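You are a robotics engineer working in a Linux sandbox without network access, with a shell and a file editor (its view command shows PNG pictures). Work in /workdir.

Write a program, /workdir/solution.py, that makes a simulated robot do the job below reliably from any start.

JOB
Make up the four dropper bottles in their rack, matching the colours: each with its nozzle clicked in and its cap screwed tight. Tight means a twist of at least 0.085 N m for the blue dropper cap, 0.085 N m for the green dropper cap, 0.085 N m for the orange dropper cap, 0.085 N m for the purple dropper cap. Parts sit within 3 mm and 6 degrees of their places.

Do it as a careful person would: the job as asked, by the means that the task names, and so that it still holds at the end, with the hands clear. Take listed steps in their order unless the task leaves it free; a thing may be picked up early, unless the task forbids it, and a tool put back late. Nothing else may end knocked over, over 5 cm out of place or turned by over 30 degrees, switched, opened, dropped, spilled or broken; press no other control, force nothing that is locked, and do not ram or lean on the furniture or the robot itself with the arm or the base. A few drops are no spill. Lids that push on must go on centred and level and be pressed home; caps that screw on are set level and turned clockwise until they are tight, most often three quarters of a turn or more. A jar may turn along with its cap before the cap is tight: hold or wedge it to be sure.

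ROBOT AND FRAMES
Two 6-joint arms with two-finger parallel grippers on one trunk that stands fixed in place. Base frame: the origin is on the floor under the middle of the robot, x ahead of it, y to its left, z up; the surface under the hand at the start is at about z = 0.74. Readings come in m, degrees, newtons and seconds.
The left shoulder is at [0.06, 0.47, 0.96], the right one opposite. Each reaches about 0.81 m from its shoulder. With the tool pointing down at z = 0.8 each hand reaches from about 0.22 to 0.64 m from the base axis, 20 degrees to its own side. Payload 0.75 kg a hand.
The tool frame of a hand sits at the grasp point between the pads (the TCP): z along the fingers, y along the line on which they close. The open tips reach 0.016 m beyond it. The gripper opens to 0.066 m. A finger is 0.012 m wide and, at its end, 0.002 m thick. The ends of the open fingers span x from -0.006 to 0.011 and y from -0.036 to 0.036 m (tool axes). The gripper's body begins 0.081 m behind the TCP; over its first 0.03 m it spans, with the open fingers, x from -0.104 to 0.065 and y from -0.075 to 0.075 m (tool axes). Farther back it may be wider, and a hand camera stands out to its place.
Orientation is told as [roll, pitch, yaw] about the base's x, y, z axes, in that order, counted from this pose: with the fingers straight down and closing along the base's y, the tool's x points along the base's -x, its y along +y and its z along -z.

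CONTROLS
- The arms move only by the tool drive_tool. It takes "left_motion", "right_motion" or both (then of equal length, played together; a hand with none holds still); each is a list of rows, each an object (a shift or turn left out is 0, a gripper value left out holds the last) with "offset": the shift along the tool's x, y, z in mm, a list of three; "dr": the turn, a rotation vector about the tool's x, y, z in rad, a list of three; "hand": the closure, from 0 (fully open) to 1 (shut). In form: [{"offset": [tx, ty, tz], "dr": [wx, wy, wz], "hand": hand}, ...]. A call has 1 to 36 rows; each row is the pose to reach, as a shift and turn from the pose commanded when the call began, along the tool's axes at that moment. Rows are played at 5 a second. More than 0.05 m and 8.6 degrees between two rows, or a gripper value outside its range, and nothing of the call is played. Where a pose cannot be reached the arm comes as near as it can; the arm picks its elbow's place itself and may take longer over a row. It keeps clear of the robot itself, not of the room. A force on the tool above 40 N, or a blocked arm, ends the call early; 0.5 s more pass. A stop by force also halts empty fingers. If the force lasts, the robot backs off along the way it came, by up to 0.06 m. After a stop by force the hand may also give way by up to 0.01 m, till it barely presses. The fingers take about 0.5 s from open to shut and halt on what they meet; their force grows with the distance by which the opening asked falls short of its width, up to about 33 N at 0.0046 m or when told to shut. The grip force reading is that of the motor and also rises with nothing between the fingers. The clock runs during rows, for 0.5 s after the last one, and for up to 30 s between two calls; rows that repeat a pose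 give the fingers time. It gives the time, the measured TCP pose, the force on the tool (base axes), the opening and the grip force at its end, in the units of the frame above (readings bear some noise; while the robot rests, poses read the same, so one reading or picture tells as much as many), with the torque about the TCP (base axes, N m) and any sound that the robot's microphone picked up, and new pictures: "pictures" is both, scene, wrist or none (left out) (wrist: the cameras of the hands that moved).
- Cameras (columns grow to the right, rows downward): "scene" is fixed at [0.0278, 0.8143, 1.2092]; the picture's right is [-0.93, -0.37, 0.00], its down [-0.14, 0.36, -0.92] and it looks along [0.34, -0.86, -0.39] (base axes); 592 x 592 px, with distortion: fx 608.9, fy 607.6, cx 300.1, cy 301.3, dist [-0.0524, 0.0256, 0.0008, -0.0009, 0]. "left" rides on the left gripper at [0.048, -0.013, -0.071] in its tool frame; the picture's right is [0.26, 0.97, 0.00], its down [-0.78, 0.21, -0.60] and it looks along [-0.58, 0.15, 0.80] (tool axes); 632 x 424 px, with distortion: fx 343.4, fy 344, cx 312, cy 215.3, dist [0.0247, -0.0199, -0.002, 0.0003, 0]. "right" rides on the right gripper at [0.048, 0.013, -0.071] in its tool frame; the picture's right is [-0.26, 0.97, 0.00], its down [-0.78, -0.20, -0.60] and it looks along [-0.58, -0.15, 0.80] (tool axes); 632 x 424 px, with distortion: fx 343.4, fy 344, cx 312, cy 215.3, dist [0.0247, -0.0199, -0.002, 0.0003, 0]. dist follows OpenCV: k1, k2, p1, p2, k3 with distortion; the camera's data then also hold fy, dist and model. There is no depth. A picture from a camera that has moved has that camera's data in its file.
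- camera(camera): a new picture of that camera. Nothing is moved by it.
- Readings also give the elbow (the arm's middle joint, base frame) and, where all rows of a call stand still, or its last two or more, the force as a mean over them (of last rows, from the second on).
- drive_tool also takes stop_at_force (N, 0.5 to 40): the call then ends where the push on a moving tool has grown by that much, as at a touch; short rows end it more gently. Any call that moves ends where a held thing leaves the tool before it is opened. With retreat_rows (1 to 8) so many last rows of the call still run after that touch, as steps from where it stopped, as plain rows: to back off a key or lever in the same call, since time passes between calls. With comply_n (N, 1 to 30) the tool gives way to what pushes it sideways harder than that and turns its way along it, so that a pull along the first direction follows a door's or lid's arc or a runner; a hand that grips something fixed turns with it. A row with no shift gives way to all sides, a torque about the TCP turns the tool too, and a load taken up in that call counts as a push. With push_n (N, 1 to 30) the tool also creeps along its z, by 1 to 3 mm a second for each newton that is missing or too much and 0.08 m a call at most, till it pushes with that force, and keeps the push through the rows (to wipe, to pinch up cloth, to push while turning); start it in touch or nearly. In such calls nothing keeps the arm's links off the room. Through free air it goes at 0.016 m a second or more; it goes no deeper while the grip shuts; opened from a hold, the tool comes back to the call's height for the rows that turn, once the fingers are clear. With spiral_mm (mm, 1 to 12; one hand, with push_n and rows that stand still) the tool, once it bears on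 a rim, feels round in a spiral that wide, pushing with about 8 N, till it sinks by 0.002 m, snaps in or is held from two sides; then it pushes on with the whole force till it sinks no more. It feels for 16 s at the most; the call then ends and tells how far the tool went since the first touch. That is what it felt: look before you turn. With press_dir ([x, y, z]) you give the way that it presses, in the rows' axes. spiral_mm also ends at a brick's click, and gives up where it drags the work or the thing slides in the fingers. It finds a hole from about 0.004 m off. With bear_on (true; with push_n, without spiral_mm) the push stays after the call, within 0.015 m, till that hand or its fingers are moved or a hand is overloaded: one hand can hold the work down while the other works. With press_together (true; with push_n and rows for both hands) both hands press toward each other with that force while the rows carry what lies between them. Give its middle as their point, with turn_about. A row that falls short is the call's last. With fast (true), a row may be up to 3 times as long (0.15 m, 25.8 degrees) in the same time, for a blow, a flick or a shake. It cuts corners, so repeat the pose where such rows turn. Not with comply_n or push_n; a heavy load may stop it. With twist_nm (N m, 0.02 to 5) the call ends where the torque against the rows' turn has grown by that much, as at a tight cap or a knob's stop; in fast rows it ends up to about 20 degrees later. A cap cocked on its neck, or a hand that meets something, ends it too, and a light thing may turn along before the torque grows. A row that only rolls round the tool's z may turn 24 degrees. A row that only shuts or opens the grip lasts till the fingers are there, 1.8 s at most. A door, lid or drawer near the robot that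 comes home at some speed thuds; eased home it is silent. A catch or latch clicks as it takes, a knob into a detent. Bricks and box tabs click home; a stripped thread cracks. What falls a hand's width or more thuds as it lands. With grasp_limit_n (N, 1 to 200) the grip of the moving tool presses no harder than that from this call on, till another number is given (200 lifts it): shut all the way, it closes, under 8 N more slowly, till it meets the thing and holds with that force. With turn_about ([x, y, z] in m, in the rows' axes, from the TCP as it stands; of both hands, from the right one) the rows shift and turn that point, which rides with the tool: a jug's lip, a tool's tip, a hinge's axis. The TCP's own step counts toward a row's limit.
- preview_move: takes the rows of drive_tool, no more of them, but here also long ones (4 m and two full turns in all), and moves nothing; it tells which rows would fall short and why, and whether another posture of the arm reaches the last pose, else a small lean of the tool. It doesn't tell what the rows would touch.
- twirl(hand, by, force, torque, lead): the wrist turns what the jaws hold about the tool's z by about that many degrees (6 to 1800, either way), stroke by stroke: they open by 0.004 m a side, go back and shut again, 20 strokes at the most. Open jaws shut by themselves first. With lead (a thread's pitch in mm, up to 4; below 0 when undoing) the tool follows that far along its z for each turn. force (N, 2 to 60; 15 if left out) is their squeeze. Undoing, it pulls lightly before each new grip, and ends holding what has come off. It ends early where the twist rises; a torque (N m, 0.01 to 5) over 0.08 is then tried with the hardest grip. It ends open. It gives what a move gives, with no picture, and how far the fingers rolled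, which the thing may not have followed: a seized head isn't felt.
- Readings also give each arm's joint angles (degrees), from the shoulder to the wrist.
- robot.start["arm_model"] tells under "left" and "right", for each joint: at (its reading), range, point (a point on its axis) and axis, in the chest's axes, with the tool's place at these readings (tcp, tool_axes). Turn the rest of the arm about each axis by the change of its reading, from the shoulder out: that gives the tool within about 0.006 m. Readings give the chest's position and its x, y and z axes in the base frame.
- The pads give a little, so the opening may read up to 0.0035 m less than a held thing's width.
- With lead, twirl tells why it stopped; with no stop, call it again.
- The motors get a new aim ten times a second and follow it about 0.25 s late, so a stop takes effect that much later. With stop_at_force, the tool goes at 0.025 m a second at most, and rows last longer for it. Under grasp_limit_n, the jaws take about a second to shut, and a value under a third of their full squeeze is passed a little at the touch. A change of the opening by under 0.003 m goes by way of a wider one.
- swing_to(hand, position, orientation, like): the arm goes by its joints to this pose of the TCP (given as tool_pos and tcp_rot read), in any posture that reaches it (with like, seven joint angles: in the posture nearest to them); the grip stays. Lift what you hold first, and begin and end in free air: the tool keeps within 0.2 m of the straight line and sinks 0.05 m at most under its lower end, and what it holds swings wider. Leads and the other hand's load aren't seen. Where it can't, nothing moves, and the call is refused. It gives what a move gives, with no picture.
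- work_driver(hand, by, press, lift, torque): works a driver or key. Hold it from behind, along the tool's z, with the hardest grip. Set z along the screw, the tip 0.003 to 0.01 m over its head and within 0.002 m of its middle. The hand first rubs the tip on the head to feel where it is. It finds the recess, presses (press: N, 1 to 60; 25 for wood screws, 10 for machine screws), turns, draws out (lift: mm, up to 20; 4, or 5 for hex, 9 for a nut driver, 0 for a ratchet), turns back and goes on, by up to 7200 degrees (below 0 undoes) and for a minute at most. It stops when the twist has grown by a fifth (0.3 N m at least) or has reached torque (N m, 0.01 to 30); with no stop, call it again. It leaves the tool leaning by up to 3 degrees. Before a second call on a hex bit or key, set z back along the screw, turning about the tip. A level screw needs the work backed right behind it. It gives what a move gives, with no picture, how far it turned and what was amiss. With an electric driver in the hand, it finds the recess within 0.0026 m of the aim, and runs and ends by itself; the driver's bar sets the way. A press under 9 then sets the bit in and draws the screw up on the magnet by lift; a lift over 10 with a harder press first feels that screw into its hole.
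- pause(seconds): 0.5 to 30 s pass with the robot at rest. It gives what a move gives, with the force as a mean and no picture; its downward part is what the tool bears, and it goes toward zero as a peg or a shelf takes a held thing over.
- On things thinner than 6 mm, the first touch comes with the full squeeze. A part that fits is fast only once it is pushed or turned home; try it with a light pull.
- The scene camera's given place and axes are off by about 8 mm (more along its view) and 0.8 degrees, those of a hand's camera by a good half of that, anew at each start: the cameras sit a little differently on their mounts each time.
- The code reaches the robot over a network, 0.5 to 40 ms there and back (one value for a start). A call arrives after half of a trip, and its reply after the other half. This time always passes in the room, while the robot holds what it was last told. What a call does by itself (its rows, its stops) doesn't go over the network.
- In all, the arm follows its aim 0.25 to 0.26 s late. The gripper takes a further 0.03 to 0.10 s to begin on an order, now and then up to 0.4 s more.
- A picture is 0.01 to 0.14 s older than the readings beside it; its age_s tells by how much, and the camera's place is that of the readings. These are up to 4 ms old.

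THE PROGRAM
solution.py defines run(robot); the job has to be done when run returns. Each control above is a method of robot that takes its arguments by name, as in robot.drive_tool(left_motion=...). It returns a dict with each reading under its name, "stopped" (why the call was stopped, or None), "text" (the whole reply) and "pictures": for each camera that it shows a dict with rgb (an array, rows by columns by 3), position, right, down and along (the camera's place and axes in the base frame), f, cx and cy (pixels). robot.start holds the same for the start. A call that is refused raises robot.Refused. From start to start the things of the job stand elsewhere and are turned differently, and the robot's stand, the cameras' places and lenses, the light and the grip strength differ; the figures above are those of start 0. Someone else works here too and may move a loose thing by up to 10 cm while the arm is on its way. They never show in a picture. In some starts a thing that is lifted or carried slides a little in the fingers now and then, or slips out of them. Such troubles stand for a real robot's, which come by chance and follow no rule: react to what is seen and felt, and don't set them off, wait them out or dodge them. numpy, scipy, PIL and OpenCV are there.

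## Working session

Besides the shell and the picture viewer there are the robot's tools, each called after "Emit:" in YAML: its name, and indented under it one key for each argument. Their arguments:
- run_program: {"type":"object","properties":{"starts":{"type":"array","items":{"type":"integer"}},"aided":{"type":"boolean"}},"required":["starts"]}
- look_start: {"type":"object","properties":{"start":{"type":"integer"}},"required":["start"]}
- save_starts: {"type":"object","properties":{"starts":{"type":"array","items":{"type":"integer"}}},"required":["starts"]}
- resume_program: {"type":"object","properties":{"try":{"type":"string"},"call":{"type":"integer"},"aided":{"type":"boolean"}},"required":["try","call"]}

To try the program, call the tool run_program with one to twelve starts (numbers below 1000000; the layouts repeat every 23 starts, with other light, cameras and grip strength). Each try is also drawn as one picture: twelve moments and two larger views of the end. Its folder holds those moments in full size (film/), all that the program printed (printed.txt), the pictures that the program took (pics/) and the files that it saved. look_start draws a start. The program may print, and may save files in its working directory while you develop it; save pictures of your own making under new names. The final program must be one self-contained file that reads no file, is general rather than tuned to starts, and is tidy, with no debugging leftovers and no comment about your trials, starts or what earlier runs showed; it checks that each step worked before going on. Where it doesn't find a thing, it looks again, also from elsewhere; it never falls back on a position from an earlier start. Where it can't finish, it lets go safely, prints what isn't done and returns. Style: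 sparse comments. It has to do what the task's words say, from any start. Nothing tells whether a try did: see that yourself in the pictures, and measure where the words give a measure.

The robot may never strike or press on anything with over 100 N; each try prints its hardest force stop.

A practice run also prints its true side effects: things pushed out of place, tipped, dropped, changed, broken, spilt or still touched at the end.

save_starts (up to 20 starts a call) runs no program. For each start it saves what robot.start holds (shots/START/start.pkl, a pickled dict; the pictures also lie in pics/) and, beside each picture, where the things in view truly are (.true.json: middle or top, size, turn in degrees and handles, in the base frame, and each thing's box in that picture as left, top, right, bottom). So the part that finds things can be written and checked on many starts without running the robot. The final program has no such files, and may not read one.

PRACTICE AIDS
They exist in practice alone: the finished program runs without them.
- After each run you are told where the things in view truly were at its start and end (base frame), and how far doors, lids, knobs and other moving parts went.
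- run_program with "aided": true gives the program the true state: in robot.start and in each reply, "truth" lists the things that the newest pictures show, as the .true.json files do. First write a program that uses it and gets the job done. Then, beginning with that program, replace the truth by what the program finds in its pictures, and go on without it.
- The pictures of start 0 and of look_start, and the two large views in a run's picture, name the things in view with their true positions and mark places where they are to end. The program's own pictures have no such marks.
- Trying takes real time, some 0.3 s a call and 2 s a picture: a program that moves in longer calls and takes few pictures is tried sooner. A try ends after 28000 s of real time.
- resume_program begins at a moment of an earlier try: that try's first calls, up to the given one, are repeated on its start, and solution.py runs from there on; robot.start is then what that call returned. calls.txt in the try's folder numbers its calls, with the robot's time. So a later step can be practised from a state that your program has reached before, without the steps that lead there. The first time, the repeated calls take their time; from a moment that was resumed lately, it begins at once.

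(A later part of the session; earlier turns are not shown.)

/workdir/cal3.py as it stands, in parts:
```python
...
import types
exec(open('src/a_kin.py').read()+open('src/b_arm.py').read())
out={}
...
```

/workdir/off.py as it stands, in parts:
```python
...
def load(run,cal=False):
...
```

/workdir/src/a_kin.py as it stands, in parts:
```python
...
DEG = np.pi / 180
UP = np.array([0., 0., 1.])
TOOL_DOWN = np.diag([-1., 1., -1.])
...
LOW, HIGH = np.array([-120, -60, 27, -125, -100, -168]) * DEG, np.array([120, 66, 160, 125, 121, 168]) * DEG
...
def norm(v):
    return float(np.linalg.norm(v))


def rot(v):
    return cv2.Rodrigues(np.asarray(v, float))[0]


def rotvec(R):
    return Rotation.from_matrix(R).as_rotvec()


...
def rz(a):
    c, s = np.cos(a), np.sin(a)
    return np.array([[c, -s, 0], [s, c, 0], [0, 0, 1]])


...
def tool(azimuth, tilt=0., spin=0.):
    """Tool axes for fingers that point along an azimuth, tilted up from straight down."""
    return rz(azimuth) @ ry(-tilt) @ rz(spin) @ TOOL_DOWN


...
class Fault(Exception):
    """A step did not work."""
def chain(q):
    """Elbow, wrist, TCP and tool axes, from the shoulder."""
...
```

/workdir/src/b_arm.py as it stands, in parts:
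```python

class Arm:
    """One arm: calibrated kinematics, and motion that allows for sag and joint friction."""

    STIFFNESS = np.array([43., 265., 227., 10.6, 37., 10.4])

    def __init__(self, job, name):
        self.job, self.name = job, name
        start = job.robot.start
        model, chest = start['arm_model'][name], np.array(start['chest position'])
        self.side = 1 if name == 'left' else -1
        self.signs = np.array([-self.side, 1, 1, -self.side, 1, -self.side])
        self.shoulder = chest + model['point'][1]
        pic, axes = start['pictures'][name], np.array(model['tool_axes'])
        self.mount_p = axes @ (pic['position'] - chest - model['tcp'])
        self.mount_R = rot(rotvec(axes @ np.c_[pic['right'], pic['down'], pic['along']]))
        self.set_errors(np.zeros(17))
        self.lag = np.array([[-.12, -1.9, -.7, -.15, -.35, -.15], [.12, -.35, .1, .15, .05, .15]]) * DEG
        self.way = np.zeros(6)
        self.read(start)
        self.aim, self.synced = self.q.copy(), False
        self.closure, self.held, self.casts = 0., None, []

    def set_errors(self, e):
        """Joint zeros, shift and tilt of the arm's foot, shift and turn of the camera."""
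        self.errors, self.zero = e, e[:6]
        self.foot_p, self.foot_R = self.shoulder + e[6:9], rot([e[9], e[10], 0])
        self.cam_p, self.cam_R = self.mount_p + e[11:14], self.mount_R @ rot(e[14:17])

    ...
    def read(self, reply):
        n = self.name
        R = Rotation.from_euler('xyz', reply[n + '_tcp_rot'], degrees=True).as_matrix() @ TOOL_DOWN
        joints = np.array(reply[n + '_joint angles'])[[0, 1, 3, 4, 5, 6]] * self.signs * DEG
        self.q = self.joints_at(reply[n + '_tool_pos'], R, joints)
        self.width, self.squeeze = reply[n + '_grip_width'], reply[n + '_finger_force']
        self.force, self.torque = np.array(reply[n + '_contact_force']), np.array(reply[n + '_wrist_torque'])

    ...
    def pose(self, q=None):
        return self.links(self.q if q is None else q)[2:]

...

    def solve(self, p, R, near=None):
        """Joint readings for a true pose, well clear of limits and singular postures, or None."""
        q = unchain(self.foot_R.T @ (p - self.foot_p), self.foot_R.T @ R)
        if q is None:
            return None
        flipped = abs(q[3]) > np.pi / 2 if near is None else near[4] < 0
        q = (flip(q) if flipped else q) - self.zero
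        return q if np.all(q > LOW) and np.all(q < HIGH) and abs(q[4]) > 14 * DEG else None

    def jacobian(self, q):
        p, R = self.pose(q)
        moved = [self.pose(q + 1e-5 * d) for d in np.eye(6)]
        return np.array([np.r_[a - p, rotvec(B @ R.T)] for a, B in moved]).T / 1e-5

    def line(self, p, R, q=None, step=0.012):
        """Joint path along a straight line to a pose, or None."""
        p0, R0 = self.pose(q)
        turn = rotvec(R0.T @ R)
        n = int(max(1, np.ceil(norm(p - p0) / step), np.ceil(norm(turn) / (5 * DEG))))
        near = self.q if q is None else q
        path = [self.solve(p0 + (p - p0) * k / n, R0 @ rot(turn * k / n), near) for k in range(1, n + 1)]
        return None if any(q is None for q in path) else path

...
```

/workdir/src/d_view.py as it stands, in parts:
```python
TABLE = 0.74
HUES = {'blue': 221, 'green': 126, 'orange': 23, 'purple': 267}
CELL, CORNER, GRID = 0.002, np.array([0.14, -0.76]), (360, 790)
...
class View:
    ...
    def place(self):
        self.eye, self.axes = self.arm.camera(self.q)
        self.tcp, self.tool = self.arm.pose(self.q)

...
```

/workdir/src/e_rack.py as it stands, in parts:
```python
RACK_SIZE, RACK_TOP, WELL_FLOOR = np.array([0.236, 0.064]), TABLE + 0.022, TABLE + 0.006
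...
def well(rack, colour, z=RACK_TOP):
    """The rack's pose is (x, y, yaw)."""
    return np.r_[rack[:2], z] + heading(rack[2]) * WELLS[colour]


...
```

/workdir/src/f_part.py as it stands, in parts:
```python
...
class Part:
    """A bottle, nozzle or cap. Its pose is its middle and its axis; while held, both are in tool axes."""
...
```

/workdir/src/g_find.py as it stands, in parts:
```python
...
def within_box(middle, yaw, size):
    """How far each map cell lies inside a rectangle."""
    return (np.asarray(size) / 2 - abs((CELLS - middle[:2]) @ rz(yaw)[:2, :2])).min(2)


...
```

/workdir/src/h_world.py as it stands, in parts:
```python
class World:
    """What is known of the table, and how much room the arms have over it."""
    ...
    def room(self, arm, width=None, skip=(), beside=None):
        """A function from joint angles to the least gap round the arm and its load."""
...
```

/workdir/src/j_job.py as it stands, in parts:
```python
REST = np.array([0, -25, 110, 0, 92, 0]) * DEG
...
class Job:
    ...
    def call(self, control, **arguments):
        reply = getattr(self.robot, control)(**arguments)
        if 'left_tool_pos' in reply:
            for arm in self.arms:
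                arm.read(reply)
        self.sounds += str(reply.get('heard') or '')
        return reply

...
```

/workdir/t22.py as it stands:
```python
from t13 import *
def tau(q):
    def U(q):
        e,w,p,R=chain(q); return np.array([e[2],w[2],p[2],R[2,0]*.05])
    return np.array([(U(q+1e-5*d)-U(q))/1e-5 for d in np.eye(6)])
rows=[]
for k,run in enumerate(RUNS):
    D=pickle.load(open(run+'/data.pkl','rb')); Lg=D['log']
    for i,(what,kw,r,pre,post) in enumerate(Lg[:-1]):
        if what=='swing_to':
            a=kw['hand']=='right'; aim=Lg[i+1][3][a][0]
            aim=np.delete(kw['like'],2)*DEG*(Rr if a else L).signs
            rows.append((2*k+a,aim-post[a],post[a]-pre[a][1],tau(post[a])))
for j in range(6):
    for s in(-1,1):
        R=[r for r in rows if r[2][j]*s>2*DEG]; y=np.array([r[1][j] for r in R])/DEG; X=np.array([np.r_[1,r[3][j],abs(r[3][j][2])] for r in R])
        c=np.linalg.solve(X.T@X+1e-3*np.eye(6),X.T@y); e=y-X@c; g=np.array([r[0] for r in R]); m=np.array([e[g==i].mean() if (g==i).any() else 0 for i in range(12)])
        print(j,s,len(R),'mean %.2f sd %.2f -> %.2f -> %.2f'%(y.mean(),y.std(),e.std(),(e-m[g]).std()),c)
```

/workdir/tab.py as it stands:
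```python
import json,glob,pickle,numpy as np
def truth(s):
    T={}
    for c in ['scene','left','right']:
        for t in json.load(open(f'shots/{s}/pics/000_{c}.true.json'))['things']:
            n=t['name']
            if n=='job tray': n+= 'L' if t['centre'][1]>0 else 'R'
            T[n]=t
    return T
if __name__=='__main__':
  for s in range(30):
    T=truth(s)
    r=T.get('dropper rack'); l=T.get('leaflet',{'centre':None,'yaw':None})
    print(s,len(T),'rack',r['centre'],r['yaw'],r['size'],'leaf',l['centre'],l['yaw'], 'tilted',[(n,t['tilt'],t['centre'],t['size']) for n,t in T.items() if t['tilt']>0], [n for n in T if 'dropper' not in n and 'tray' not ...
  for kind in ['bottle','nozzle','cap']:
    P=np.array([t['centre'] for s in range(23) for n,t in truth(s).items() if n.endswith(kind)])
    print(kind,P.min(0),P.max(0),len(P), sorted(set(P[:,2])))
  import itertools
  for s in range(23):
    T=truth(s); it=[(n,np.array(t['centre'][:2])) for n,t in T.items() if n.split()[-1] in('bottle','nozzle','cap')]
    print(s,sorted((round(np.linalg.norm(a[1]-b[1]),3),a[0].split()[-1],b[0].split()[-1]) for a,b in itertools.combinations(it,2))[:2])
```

```bash
cd /workdir; cat >> t22.py <<'E'
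print()
for j in range(6):
    R=[r for r in rows if abs(r[2][j])>2*DEG]; y=np.array([r[1][j] for r in R])/DEG; s=np.sign([r[2][j] for r in R]); l=np.array([r[3][j]@[0,.6,.4,0] for r in R])
    X=np.c_[s*0+1,l,s,s*abs(l)]; c=np.linalg.solve(X.T@X+np.diag([1e-3,1e-2,1e-3,1e-2]),X.T@y); print(j,c,'%.2f'%(y-X@c).std())
E
python t22.py | tail -6
cat > t23.py <<'E'
from off import *
from tab import truth
import time
def world_of(s):
    T=truth(s); W=World([L,Rr]); r=T['dropper rack']; rack=np.r_[r['centre'][:2],r['yaw']*DEG]; G=np.full(GRID,TABLE)
    for k in('job trayL','job trayR'):
        if k in T: G[within_box(np.array(T[k]['centre']),T[k]['yaw']*DEG,T[k]['size'][:2])>0]=TRAY_RIM
    G[within_box(rack,rack[2],RACK_SIZE)>0]=RACK_TOP
    l=T.get('leaflet')
    if l:
        loc=(CELLS-l['centre'][:2])@rz(l['yaw']*DEG)[:2,:2]; G=np.where(abs(loc[...,0])<.22,np.maximum(G,np.minimum(TABLE+(loc[...,1]+.1)*1.5,1.01)),G)
    W.heights=G; W.rack=rack
    for c in HUES:
        W.parts[c,'bottle']=Part('bottle',c,well(rack,c,.78)); W.parts[c,'cap']=Part('cap',c,well(rack,c,.821))
    return W
if __name__=='__main__':
  for s in range(23):
    W=world_of(s); out=''
    for c in HUES:
        skip=[W.parts[c,'bottle'],W.parts[c,'cap']]; best=(-1,)
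        for H,Tw in((L,Rr),(Rr,L)):
            Tw.q=REST.copy(); gap=W.room(H,.04,skip); hs=[]
            for az in range(-180,180,10):
                for tilt in(60,68):
                    R=tool(az*DEG,tilt*DEG); q=H.solve(well(W.rack,c,.781)-R[:,2]*.01,R)
                    if q is not None and gap(q)>.003: hs.append((az,tilt,q,gap(q)))
            for az,tilt,q,g0 in hs:
                gap=W.room(Tw,.03,skip,(q,.03))
                for d in(-120,-150,180,150,120):
                    for t2 in(20,35,50):
                        gs=[]
                        for e in(0,-20,20):
                            R=tool((az+d+e)*DEG,t2*DEG); q2=Tw.solve(well(W.rack,c,.817)-R[:,2]*.01,R); gs.append(-1 if q2 is None else gap(q2))
                            if gs[-1]<=best[0]: break
                        if min(gs+[g0])>best[0]: best=(min(gs+[g0]),H.name[0],az,tilt,d,t2)
        out+=' | %s'%('%2d %s %4d %d %4d %d'%((best[0]*1e3,)+best[1:]) if best[0]>0.002 else '--')
    print(s,W.rack.round(2),out)
E
python t23.py
```

```text
0 [-0.01  0.    0.06  0.  ] 0.15
1 [0.19 2.68 0.06 1.62] 0.12
2 [-0.22  0.75  0.31  0.63] 0.20
3 [0.04 5.07 0.22 1.57] 0.24
4 [-0.02  2.03  0.2   2.46] 0.19
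5 [-0.01  0.    0.19  0.  ] 0.25
0 [ 0.44  0.02 -1.57]  |  4 r   20 68 -120 35 |  4 r   20 68 -150 20 | -- |  7 l  -10 68  150 20
1 [0.42 0.1  2.91]  |  9 r   80 68  180 35 |  9 r   80 68  180 35 |  9 r   80 68  180 35 |  9 l -110 68  180 35
2 [ 0.51  0.01 -2.2 ]  | -- | -- | -- |  7 l  -50 68  180 20
3 [ 0.57  0.08 -1.08]  | -- | -- | -- | --
4 [ 0.46  0.05 -1.57]  | -- |  4 r   20 68 -150 20 | -- |  7 r  110 68  180 20
5 [ 0.45  0.01 -2.76]  | -- |  8 r  100 68  180 20 |  9 r  110 68  180 35 |  9 r  110 68  180 35
6 [ 0.43 -0.17 -3.09]  | -- | -- |  9 l  -80 68  180 20 |  9 l  -90 68  180 35
7 [ 0.41  0.06 -0.7 ]  |  9 r   60 68  180 35 |  9 l -130 68  180 35 |  9 r   50 68  180 20 |  2 r   80 60 -120 35
8 [ 0.47  0.09 -1.75]  | -- | -- | -- |  9 r   90 68  180 20
9 [0.3  0.12 1.48]  |  9 r    0 68  180 35 |  6 r   10 68  180 20 | -- | --
10 [ 0.49  0.   -0.7 ]  |  9 r   50 68  180 35 |  7 r   50 68 -150 20 | -- | --
11 [ 0.44  0.09 -1.66]  | -- | -- |  5 r   10 68 -150 20 |  5 l  -20 68  120 35
12 [ 0.31  0.25 -1.31]  | -- | -- | -- |  9 r   90 68  180 20
13 [ 0.46  0.17 -1.71]  | -- | -- | -- |  7 r   50 68 -150 20
14 [0.44 0.14 0.12]  |  9 l  -90 68  180 35 |  9 r   90 68  180 20 | -- | --
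15 [ 0.42 -0.    2.57]  | -- |  7 l -110 68  180 20 |  9 l -120 68  180 35 |  9 l -130 68  180 35
16 [ 0.5   0.06 -0.24]  |  9 r   70 68  180 35 |  9 r   70 68  180 35 |  6 r   80 68 -150 20 | --
17 [ 0.5   0.07 -1.62]  | -- | -- | -- |  2 r  100 60 -120 35
18 [ 0.44  0.09 -1.68]  | -- | -- |  5 r   10 68 -150 20 |  5 r   30 68 -150 20
19 [0.43 0.03 1.01]  |  9 l  -40 68  180 35 |  6 l  -30 68  150 20 | -- | --
20 [ 0.49 -0.06  3.11]  | -- | -- |  9 l  -90 68  180 35 |  9 l  -90 68  180 35
21 [ 0.46 -0.03 -1.47]  |  7 r   20 68 -150 20 | -- | -- | --
22 [ 0.42  0.   -1.48]  |  7 r   20 68 -150 20 |  6 r   10 68 -150 20 |  5 l  -10 68  150 20 |  2 l  -10 60  150 35
```

```bash
cd /workdir; ls runs/016_start4 runs/008_start4; tail -5 runs/016_start4/calls.txt | cut -c1-200; cat runs/016_start4/out.txt | cut -c1-170 | awk 'NR%3==0' | tail -42; ls dev
```

```text
runs/008_start4:
calls.txt
film
film.png
log.pkl
out.txt
pics
printed.txt
solution.py

runs/016_start4:
calls.txt
film
film.png
out.txt
pics
printed.txt
solution.py
st.pkl
208 220.1 s drive_tool
209 221.2 s drive_tool
210 222.3 s drive_tool
211 223.5 s drive_tool
212 225.4 s drive_tool
9  turn miss [-0.7  0.2 -0.3] Tz 0.24 -0.07 Fz 2.6 lag [-0.17 -0.17 -1.19  0.27  0.58  0.14] w 0.0211 22.9 cap 2.0 0.822 1 bot -52.0  
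13  turn miss [-1.2  0.4 -2.5] Tz 0.21 -0.1 Fz -0.2 lag [ 0.07 -0.36 -1.23 -0.3   0.54  0.14] w 0.0207 22.6 cap -38.0 0.822 1 bot -52.0  
17  turn miss [-0.6  0.7 -1.4] Tz 0.24 -0.12 Fz 0.5 lag [-0.12 -0.14 -1.76 -0.06  0.91  0.41] w 0.0207 23.1 cap -78.0 0.822 0 bot -52.0  
21  turn miss [-0.3  0.6 -1.3] Tz 0.2 -0.07 Fz 0.4 lag [-0.15 -0.31 -1.57 -0.05  0.71  0.44] w 0.0207 22.9 cap -117.0 0.821 1 bot -52.0  
25  turn miss [-0.1  0.3 -0.7] Tz 0.2 -0.03 Fz 2.4 lag [-0.18 -0.69 -0.91  0.02  0.07  0.47] w 0.0209 23.0 cap -158.0 0.821 1 bot -52.0  
29  turn miss [-0.4  1.4 -0.9] Tz 0.36 -0.14 Fz 0.1 lag [-0.01 -0.26 -1.84  0.19  0.87  0.07] w 0.0206 23.2 cap -167.0 0.821 1 bot -52.0  
32  turn miss [-0.3  0.4 -0.8] Tz 0.48 -0.12 Fz -0.5 lag [-0.07 -0.7  -1.41 -0.47  0.51  1.92] w 0.0208 22.8 cap 174.0 0.821 1 bot -52.0  
36  turn miss [-0.2 -0.4  0.7] Tz 0.47 -0.19 Fz -0.9 lag [-0.06 -0.64 -1.34 -0.09  0.33  0.95] w 0.0211 23.0 cap 174.0 0.821 1 bot -53.0  
39  turn miss [-3.5 -3.7  0.8] Tz 0.27 -0.26 Fz 1.1 lag [ 0.39 -0.43 -1.16 -0.23  0.2   0.67] w 0.0193 23.1 cap 174.0 0.821 1 bot -53.0  
43  turn miss [-0.2 -1.2 -0.2] Tz 0.46 -0.17 Fz -0.4 lag [ 0.4  -0.53 -1.27  0.07  0.5   1.7 ] w 0.0206 23.2 cap 174.0 0.821 1 bot -53.0  
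46  turn miss [-2.6 -2.8  0.6] Tz 0.45 -0.19 Fz -0.3 lag [ 0.28 -0.52 -1.13  0.05  0.34  1.54] w 0.0202 23.2 cap 173.0 0.821 2 bot -54.0  
50  turn miss [-0.4 -0.3 -0.3] Tz 0.44 -0.08 Fz 0.9 lag [ 0.65 -0.7  -0.9  -0.04  0.04  1.58] w 0.0207 22.7 cap 173.0 0.821 1 bot -54.0  
53  turn miss [-1.2 -0.3  0.4] Tz 0.43 -0.09 Fz 0.3 lag [-0.04 -0.39 -1.44  0.08  0.47  1.27] w 0.0204 22.9 cap 173.0 0.821 1 bot -54.0  
57  turn miss [-0.7 -1.   1.1] Tz 0.41 -0.24 Fz 0.3 lag [ 1.   -0.3  -1.45  0.18  0.58  1.36] w 0.0207 23.0 cap 172.0 0.821 0 bot -54.0  
60  turn miss [-3.6 -4.1  1.2] Tz 0.28 -0.16 Fz 2.7 lag [ 0.5  -0.19 -0.97  0.22 -0.    0.91] w 0.0198 22.5 cap 172.0 0.821 1 bot -55.0  
base0.py
cal.py
dbg.py
e1.py
e2.py
e3.py
e4.py
e5.py
e6.py
e7.py
e8.py
e9.py
f1.py
f2.py
kin0.py
s4.py
xjob.py
```

```bash
cd /workdir; python - <<'E'
s=open('src/b_arm.py').read()
s=s.replace('''

class Arm:''','''

# For each joint: sag and friction, each as a fixed angle and an angle per metre of lever.
LAG = np.array([[0, 0, .08, 0], [.19, 2.68, .06, 1.62], [-.22, .75, .31, .63], [.04, 5.07, .22, 1.57], [-.02, 2.03, .2, 2.46],
                [0, 0, .19, 0]]) * DEG
STIFFNESS = np.array([43., 265., 227., 10.6, 37., 10.4])


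def lag(q, way):
    """How far the motors' aims must lie beyond joints that travel in these directions."""
    heights = np.array([0.6 * c[1][2] + 0.4 * c[2][2] for c in map(chain, q + 1e-5 * np.eye(7, 6))])
    lever = (heights[:6] - heights[6]) / 1e-5
    return LAG[:, 0] + LAG[:, 1] * lever + way * (LAG[:, 2] + LAG[:, 3] * abs(lever))


class Arm:''',1)
s=s.replace("    STIFFNESS = np.array([43., 265., 227., 10.6, 37., 10.4])\n\n","")
a=s.index("        self.lag = np.array"); b=s.index("    def set_errors")
s=s[:a]+'''        self.rest = np.array([self.side * 15, -25, 110, 0, 92, 0]) * DEG
        self.read(start)
        self.way, self.trim, self.push = np.zeros((3, 6))
        self.target, self.aim, self.synced = self.q, self.q, False
        self.closure, self.held, self.casts = 0., None, []

'''+s[b:]
a=s.index("    def line(")
s=s[:a]+'''    def line(self, p, R, q=None):
        """Joint path along a straight line to a pose, or None."""
        q = self.target if q is None else q
        p0, R0 = self.pose(q)
        turn = rotvec(R0.T @ R)
        n = int(max(1, np.ceil(norm(p - p0) / 0.012), np.ceil(norm(turn) / (5 * DEG))))
        path = [self.solve(p0 + (p - p0) * k / n, R0 @ rot(turn * k / n), q, 4 * DEG) for k in range(1, n + 1)]
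        return None if any(q is None for q in path) else path

    def swing(self, q):
        """Go by the joints. This also sets the commanded pose afresh; rows count from it."""
        self.way = np.where(abs(q - self.q) > 0.5 * DEG, np.sign(q - self.q), 0)
        self.target, self.aim = q, q + lag(q, self.way)
        self.trim, self.push = np.zeros((2, 6))
        _, _, p, R = chain(self.aim)
        self.synced = False
        reply = self.job.call('swing_to', hand=self.name, position=(p + self.shoulder).tolist(),
                              orientation=Rotation.from_matrix(R @ TOOL_DOWN).as_euler('xyz', degrees=True).tolist(),
                              like=np.insert(self.aim * self.signs / DEG, 2, 0.).tolist())
        if reply['stopped']:
            raise Fault('the %s arm stopped: %s' % (self.name, reply['stopped']))
        self.synced = True

    def send(self, aims, **options):
        """Play motor aims as rows."""
        rows, todo = [self.aim], list(aims)
        while todo:
            (_, _, a, A), (_, _, b, B) = chain(rows[-1]), chain(todo[0])
            if norm(b - a) > 0.04 or norm(rotvec(A.T @ B)) > 8 * DEG:
                todo.insert(0, (rows[-1] + todo[0]) / 2)
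            else:
                rows.append(todo.pop(0))
        for first in range(1, len(rows), 36):
            _, _, p0, R0 = chain(self.aim)
            motion = [{'offset': (R0.T @ (p - p0) * 1000).tolist(), 'dr': rotvec(R0.T @ R).tolist(), 'hand': self.closure}
                      for _, _, p, R in map(chain, rows[first:first + 36])]
            reply = self.job.call('drive_tool', **{self.name + '_motion': motion}, **options)
            self.aim = rows[first:first + 36][-1]
            if reply['stopped'] or 'out of reach' in reply['text']:
                self.target, self.synced = self.q, False
                raise Fault('the %s arm stopped: %s' % (self.name, reply['stopped'] or 'out of reach'))

    def follow(self, path, press=0.):
        """Go through joint angles, bearing down with a force."""
        if not self.synced:
            self.swing(self.q)
        aims = []
        for q in path:
            self.push = -press * self.jacobian(q)[2] / STIFFNESS
            way = np.where(abs(self.push) > 0.15 * DEG, np.sign(self.push), self.way)
            way = np.where(abs(q - self.target) > 0.03 * DEG, np.sign(q - self.target), way)
            self.trim = self.trim * (way == self.way)
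            self.target, self.way = q, way
            aims.append(q + lag(q, way) + self.trim + self.push)
        self.send(aims)

    def move(self, p, R, press=0.):
        path = self.line(p, R)
        if path is None:
            raise Fault('out of reach of the %s arm' % self.name)
        self.follow(path, press)

    def shift(self, by):
        p, R = self.pose(self.target)
        self.move(p + by, R)

    def adopt(self, limit):
        """Take the joints as they stand for the target."""
        self.target = self.q
        self.trim = np.clip(self.aim - self.push - self.q - lag(self.q, self.way), -limit, limit)

    def settle(self, p, R, point, across=0.0005, up=0.0012, tries=8):
        """Move to a pose, and correct it until a point of the tool is in its place."""
        self.move(p, R)
        goal = self.target
        for k in range(tries + 1):
            a, A = self.pose()
            miss, tilt = p + R @ point - a - A @ point, norm(rotvec(R @ A.T))
            coarse = (abs(miss[2]) > up or norm(miss[:2]) > 0.003 or tilt > 1.2 * DEG) and k < tries - 3
            if k == tries or not coarse and norm(miss[:2]) < across:
                break
            if coarse:
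                step = goal - self.q
                step[abs(step) < np.array([.06, .08, .12, .2, .2, .4]) * DEG] = 0
            else:
                J = self.jacobian(self.q)
                J, ease = (J[:3] + np.cross(J[3:].T, A @ point).T)[:2], np.diag([.1, 0, 0, 1, 1, 0])
                step = ease @ J.T @ np.linalg.solve(J @ ease @ J.T + 1e-4 * np.eye(2), miss[:2])
                step[abs(step) < np.array([.02, 0, 0, .04, .04, 0]) * DEG] = 0
            way = np.where(step == 0, self.way, np.sign(step))
            aim = np.where(way == self.way, self.aim + step, self.q + step + lag(self.q, way))
            self.way = way
            self.send([aim])
        self.adopt(0.7 * DEG)
        if norm(miss) > 0.006:
            raise Fault('the %s hand is held up' % self.name)

    def sink(self, drop):
        """Go straight down until something bears the tool. Returns whether it did."""
        p, R = self.pose(self.target)
        for depth in np.arange(0.002, drop + 0.006, 0.002):
            self.move(p - UP * depth, R)
            gone = p[2] - self.pose()[0][2]
            if gone > drop or depth - gone > 0.0045:
                break
        return gone <= drop

    def grip(self, width, force=200):
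        """Open to a width, or shut (width 0) with a limited force."""
        if not self.synced:
            self.swing(self.q)
        self.closure = float(np.clip(1 - width / 0.066, 0, 1))
        self.send([self.aim] * (2 if width else 4), grasp_limit_n=force)
'''
s=s.replace('''    def solve(self, p, R, near=None):
        """Joint readings for a true pose, well clear of limits and singular postures, or None."""''','''    def solve(self, p, R, near=None, slack=0.):
        """Joint readings for a true pose, clear of limits and singular postures, or None."""''')
s=s.replace("np.all(q > LOW) and np.all(q < HIGH) and abs(q[4]) > 14 * DEG else None","np.all(q > LOW - slack) and np.all(q < HIGH + slack) and abs(q[4]) > 14 * DEG - slack else None")
open('src/b_arm.py','w').write(s)
E
python - <<'E'
import pickle
st=pickle.load(open('/workdir/shots/4/start.pkl','rb'))
print(st['arm_model']['left']['range'],st['arm_model']['right']['range'])
E
cat runs/008_start4/out.txt | cut -c1-150 | tail -32
```

```text
[[-175.0, 175.0], [-104.0, 70.0], [0.0, 0.0], [2.0, 178.0], [-175.0, 175.0], [-105.0, 126.0], [-175.0, 175.0]] [[-175.0, 175.0], [-104.0, 70.0], [0.0, 0.0], [2.0, 178.0], [-175.0, 175.0], [-105.0, 126.0], [-175.0, 175.0]]
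[70] press t=67.7 p=[461.5  80.3 830.2] z=[ 7.8 -7.8] q6=2 F=[-3.9  2.  22.7] T=[-0.12 -0.35 -0.02] w=0.0133 ff=18.8  ([0.462, 0.081, 0.819], 77.0, 3)
[71] press t=68.5 p=[461.5  80.4 830. ] z=[ 7.8 -7.8] q6=2 F=[ 6.6 -6.9 28.4] T=[0.22 0.27 0.06] w=0.0133 ff=19.0  ([0.462, 0.081, 0.819], 78.0, 3) ([
[73] relax t=70.1 p=[461.6  80.4 830.7] z=[ 7.9 -7.7] q6=2 F=[-1.4  2.2 -2.2] T=[-0.21 -0.08  0.04] w=0.0133 ff=18.3  ([0.462, 0.081, 0.819], 78.0, 3)
[74] open t=71.2 p=[461.9  80.8 830.8] z=[ 8.  -7.5] q6=2 F=[-2.8  3.1 -1.7] T=[-0.27 -0.17  0.04] w=0.0403 ff=0.0  ([0.465, 0.079, 0.819], 78.0, 1) (
[75] up t=72.2 p=[461.6  80.4 885.7] z=[ 7.8 -7.5] q6=2 F=[ 1.8 -1.4 -5.3] T=[-0.09 -0.26 -0.04] w=0.0403 ff=0.1  ([0.465, 0.079, 0.819], 78.0, 1) ([0
[85] hover [-0.77  0.6   0.97] t=80.7 p=[365.8  80.4 788. ] z=[ 0.5 -0.4] q6=2 F=[ 2.  -3.3  2.4] T=[0.25 0.17 0.04] w=0.0452 ff=0.1  ([0.365, 0.081, 
[86] down t=82.0 p=[366.8  78.3 766.9] z=[ 0.3 -0.5] q6=2 F=[-4.   4.8  3.9] T=[ 0.31  0.12 -0.12] w=0.0452 ff=0.1 
[93] at [-0.96  1.32 -0.52] t=87.2 p=[366.   79.7 764.5] z=[ 0.6 -0.8] q6=2 F=[ 6.1 -7.1 -5.3] T=[ 0.25  0.14 -0.01] w=0.0452 ff=0.0  ([0.365, 0.081, 
[94] grip t=89.0 p=[366.6  78.8 764.9] z=[ 0.7 -1. ] q6=2 F=[ 2.2 -3.   0.5] T=[-0.05 -0.17 -0.03] w=0.021 ff=18.3  ([0.366, 0.081, 0.758], 153.0, 0)
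[95] lift t=90.2 p=[365.3  80.5 854.3] z=[ 0.3 -0.4] q6=1 F=[-0.7  1.4 -5.5] T=[-0.27 -0.2  -0.02] w=0.021 ff=18.6  ([0.365, 0.083, 0.848], 153.0, 1)
in hand [2.22 1.3  6.24]
[100] over [-0.04 -0.36  0.46] t=99.3 p=[464.3  82.7 857.8] z=[0.  0.2] q6=-118 F=[ 1.7 -2.3 -6.3] T=[-0.18 -0.27  0.01] w=0.021 ff=18.1  ([0.465, 0.0
[101] ins t=100.0 p=[463.5  82.2 852.2] z=[ 0.  -0.2] q6=-118 F=[ 2.3 -1.4  4.3] T=[ 0.27  0.14 -0.03] w=0.021 ff=17.7  ([0.464, 0.079, 0.845], -80.0,
[102] ins t=100.7 p=[464.4  82.9 849.5] z=[0.1 0.2] q6=-118 F=[-8.7  7.4  1.2] T=[0.13 0.28 0.01] w=0.021 ff=18.0  ([0.465, 0.08, 0.843], -79.0, 1) ([
[103] ins t=101.5 p=[462.8  84.5 841. ] z=[-0.3  0.4] q6=-118 F=[ 3.2 -4.6  3.5] T=[0.27 0.13 0.02] w=0.021 ff=18.1  ([0.463, 0.082, 0.834], -80.0, 1)
[104] ins t=102.2 p=[465.4  82.2 843.1] z=[-0.1  0. ] q6=-118 F=[-13.9  13.4   0.6] T=[-0.07 -0.27 -0.05] w=0.021 ff=18.2  ([0.466, 0.079, 0.836], -80
[105] ins t=102.9 p=[464.1  83.8 837.1] z=[-0.1  0.3] q6=-118 F=[ 13.3 -12.3  -0.6] T=[ 0.13  0.29 -0.01] w=0.021 ff=18.0  ([0.465, 0.081, 0.83], -79.
[106] ins t=103.7 p=[464.5  83.6 832.6] z=[ 0.1 -0. ] q6=-118 F=[ 3.  -1.5  4.8] T=[0.18 0.21 0.01] w=0.021 ff=18.1  ([0.465, 0.081, 0.826], -80.0, 1)
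[107] ins t=104.4 p=[465.   82.2 830.8] z=[ 0.1 -0. ] q6=-118 F=[-14.1  13.8   1.3] T=[-0.17 -0.15 -0.01] w=0.021 ff=18.1  ([0.466, 0.079, 0.824], -80
[108] ins t=105.1 p=[464.7  80.8 830.2] z=[ 0.4 -0.5] q6=-118 F=[ 9.5 -8.4 11. ] T=[ 0.02  0.09 -0.06] w=0.021 ff=18.5  ([0.465, 0.078, 0.824], -80.0,
[110] twist t=107.2 p=[464.2  81.  830.2] z=[ 0.2 -0.4] q6=-98 F=[ 3.6 -2.7 10.4] T=[0.28 0.14 0.01] w=0.021 ff=17.5  ([0.464, 0.079, 0.824], -99.0, 1
[111] twist t=108.5 p=[464.3  80.8 830. ] z=[ 0.3 -0.4] q6=-79 F=[-9.2  9.8  7.5] T=[-0.38 -0.18  0.04] w=0.021 ff=17.9  ([0.463, 0.079, 0.824], -119.
[112] twist t=109.8 p=[464.5  80.2 829.8] z=[ 0.4 -0.6] q6=-59 F=[ 1.5 -1.4  8.8] T=[0.23 0.09 0.01] w=0.021 ff=18.1  ([0.463, 0.08, 0.824], -139.0, 1
[113] twist t=111.2 p=[464.2  79.9 829.9] z=[ 0.3 -0.5] q6=-39 F=[-8.5  8.3  6.2] T=[-0.34 -0.21  0.07] w=0.021 ff=17.7  ([0.463, 0.08, 0.824], -158.0
[114] twist t=112.5 p=[463.8  79.5 829.8] z=[ 0.2 -0.6] q6=-18 F=[-1.8  0.6  7.8] T=[-0.24 -0.11  0.02] w=0.021 ff=18.3  ([0.462, 0.081, 0.823], -179.
[115] twist t=113.6 p=[463.2  79.3 829.6] z=[ 0.2 -0.5] q6=1 F=[-4.4  2.7  6.7] T=[-0.31 -0.2   0.07] w=0.021 ff=18.4  ([0.463, 0.081, 0.823], 161.0, 
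[116] twist t=114.7 p=[462.6  79.6 829.3] z=[ 0.1 -0.4] q6=21 F=[-9.6  8.4  6.8] T=[-0.28 -0.25  0.06] w=0.021 ff=18.7  ([0.463, 0.082, 0.823], 142.0,
[117] twist t=115.9 p=[462.7  79.6 829.1] z=[ 0.1 -0.4] q6=42 F=[ 5.7 -7.3  8.6] T=[0.28 0.05 0.01] w=0.021 ff=18.1  ([0.464, 0.083, 0.823], 121.0, 4)
[118] twist t=117.2 p=[462.8  79.5 829. ] z=[ 0.2 -0.5] q6=61 F=[-0.3 -1.   7.3] T=[ 0.02 -0.16  0.01] w=0.021 ff=18.1  ([0.465, 0.082, 0.823], 102.0,
[119] twist t=118.5 p=[462.6  79.7 828.9] z=[ 0.  -0.4] q6=82 F=[ 3.4 -4.1  8.9] T=[0.21 0.13 0.05] w=0.021 ff=18.2  ([0.466, 0.082, 0.823], 82.0, 3) 
[120] twist t=119.8 p=[462.5  79.7 828.7] z=[-0.  -0.4] q6=102 F=[ 3.9 -4.2  9.8] T=[0.21 0.17 0.01] w=0.021 ff=17.9  ([0.467, 0.081, 0.823], 62.0, 3)
[121] twist t=121.0 p=[462.5  79.7 828.4] z=[ 0.1 -0.3] q6=122 F=[ 0.8 -1.   8.3] T=[ 0.   -0.2  -0.01] w=0.021 ff=18.1  ([0.467, 0.08, 0.822], 41.0, 
```

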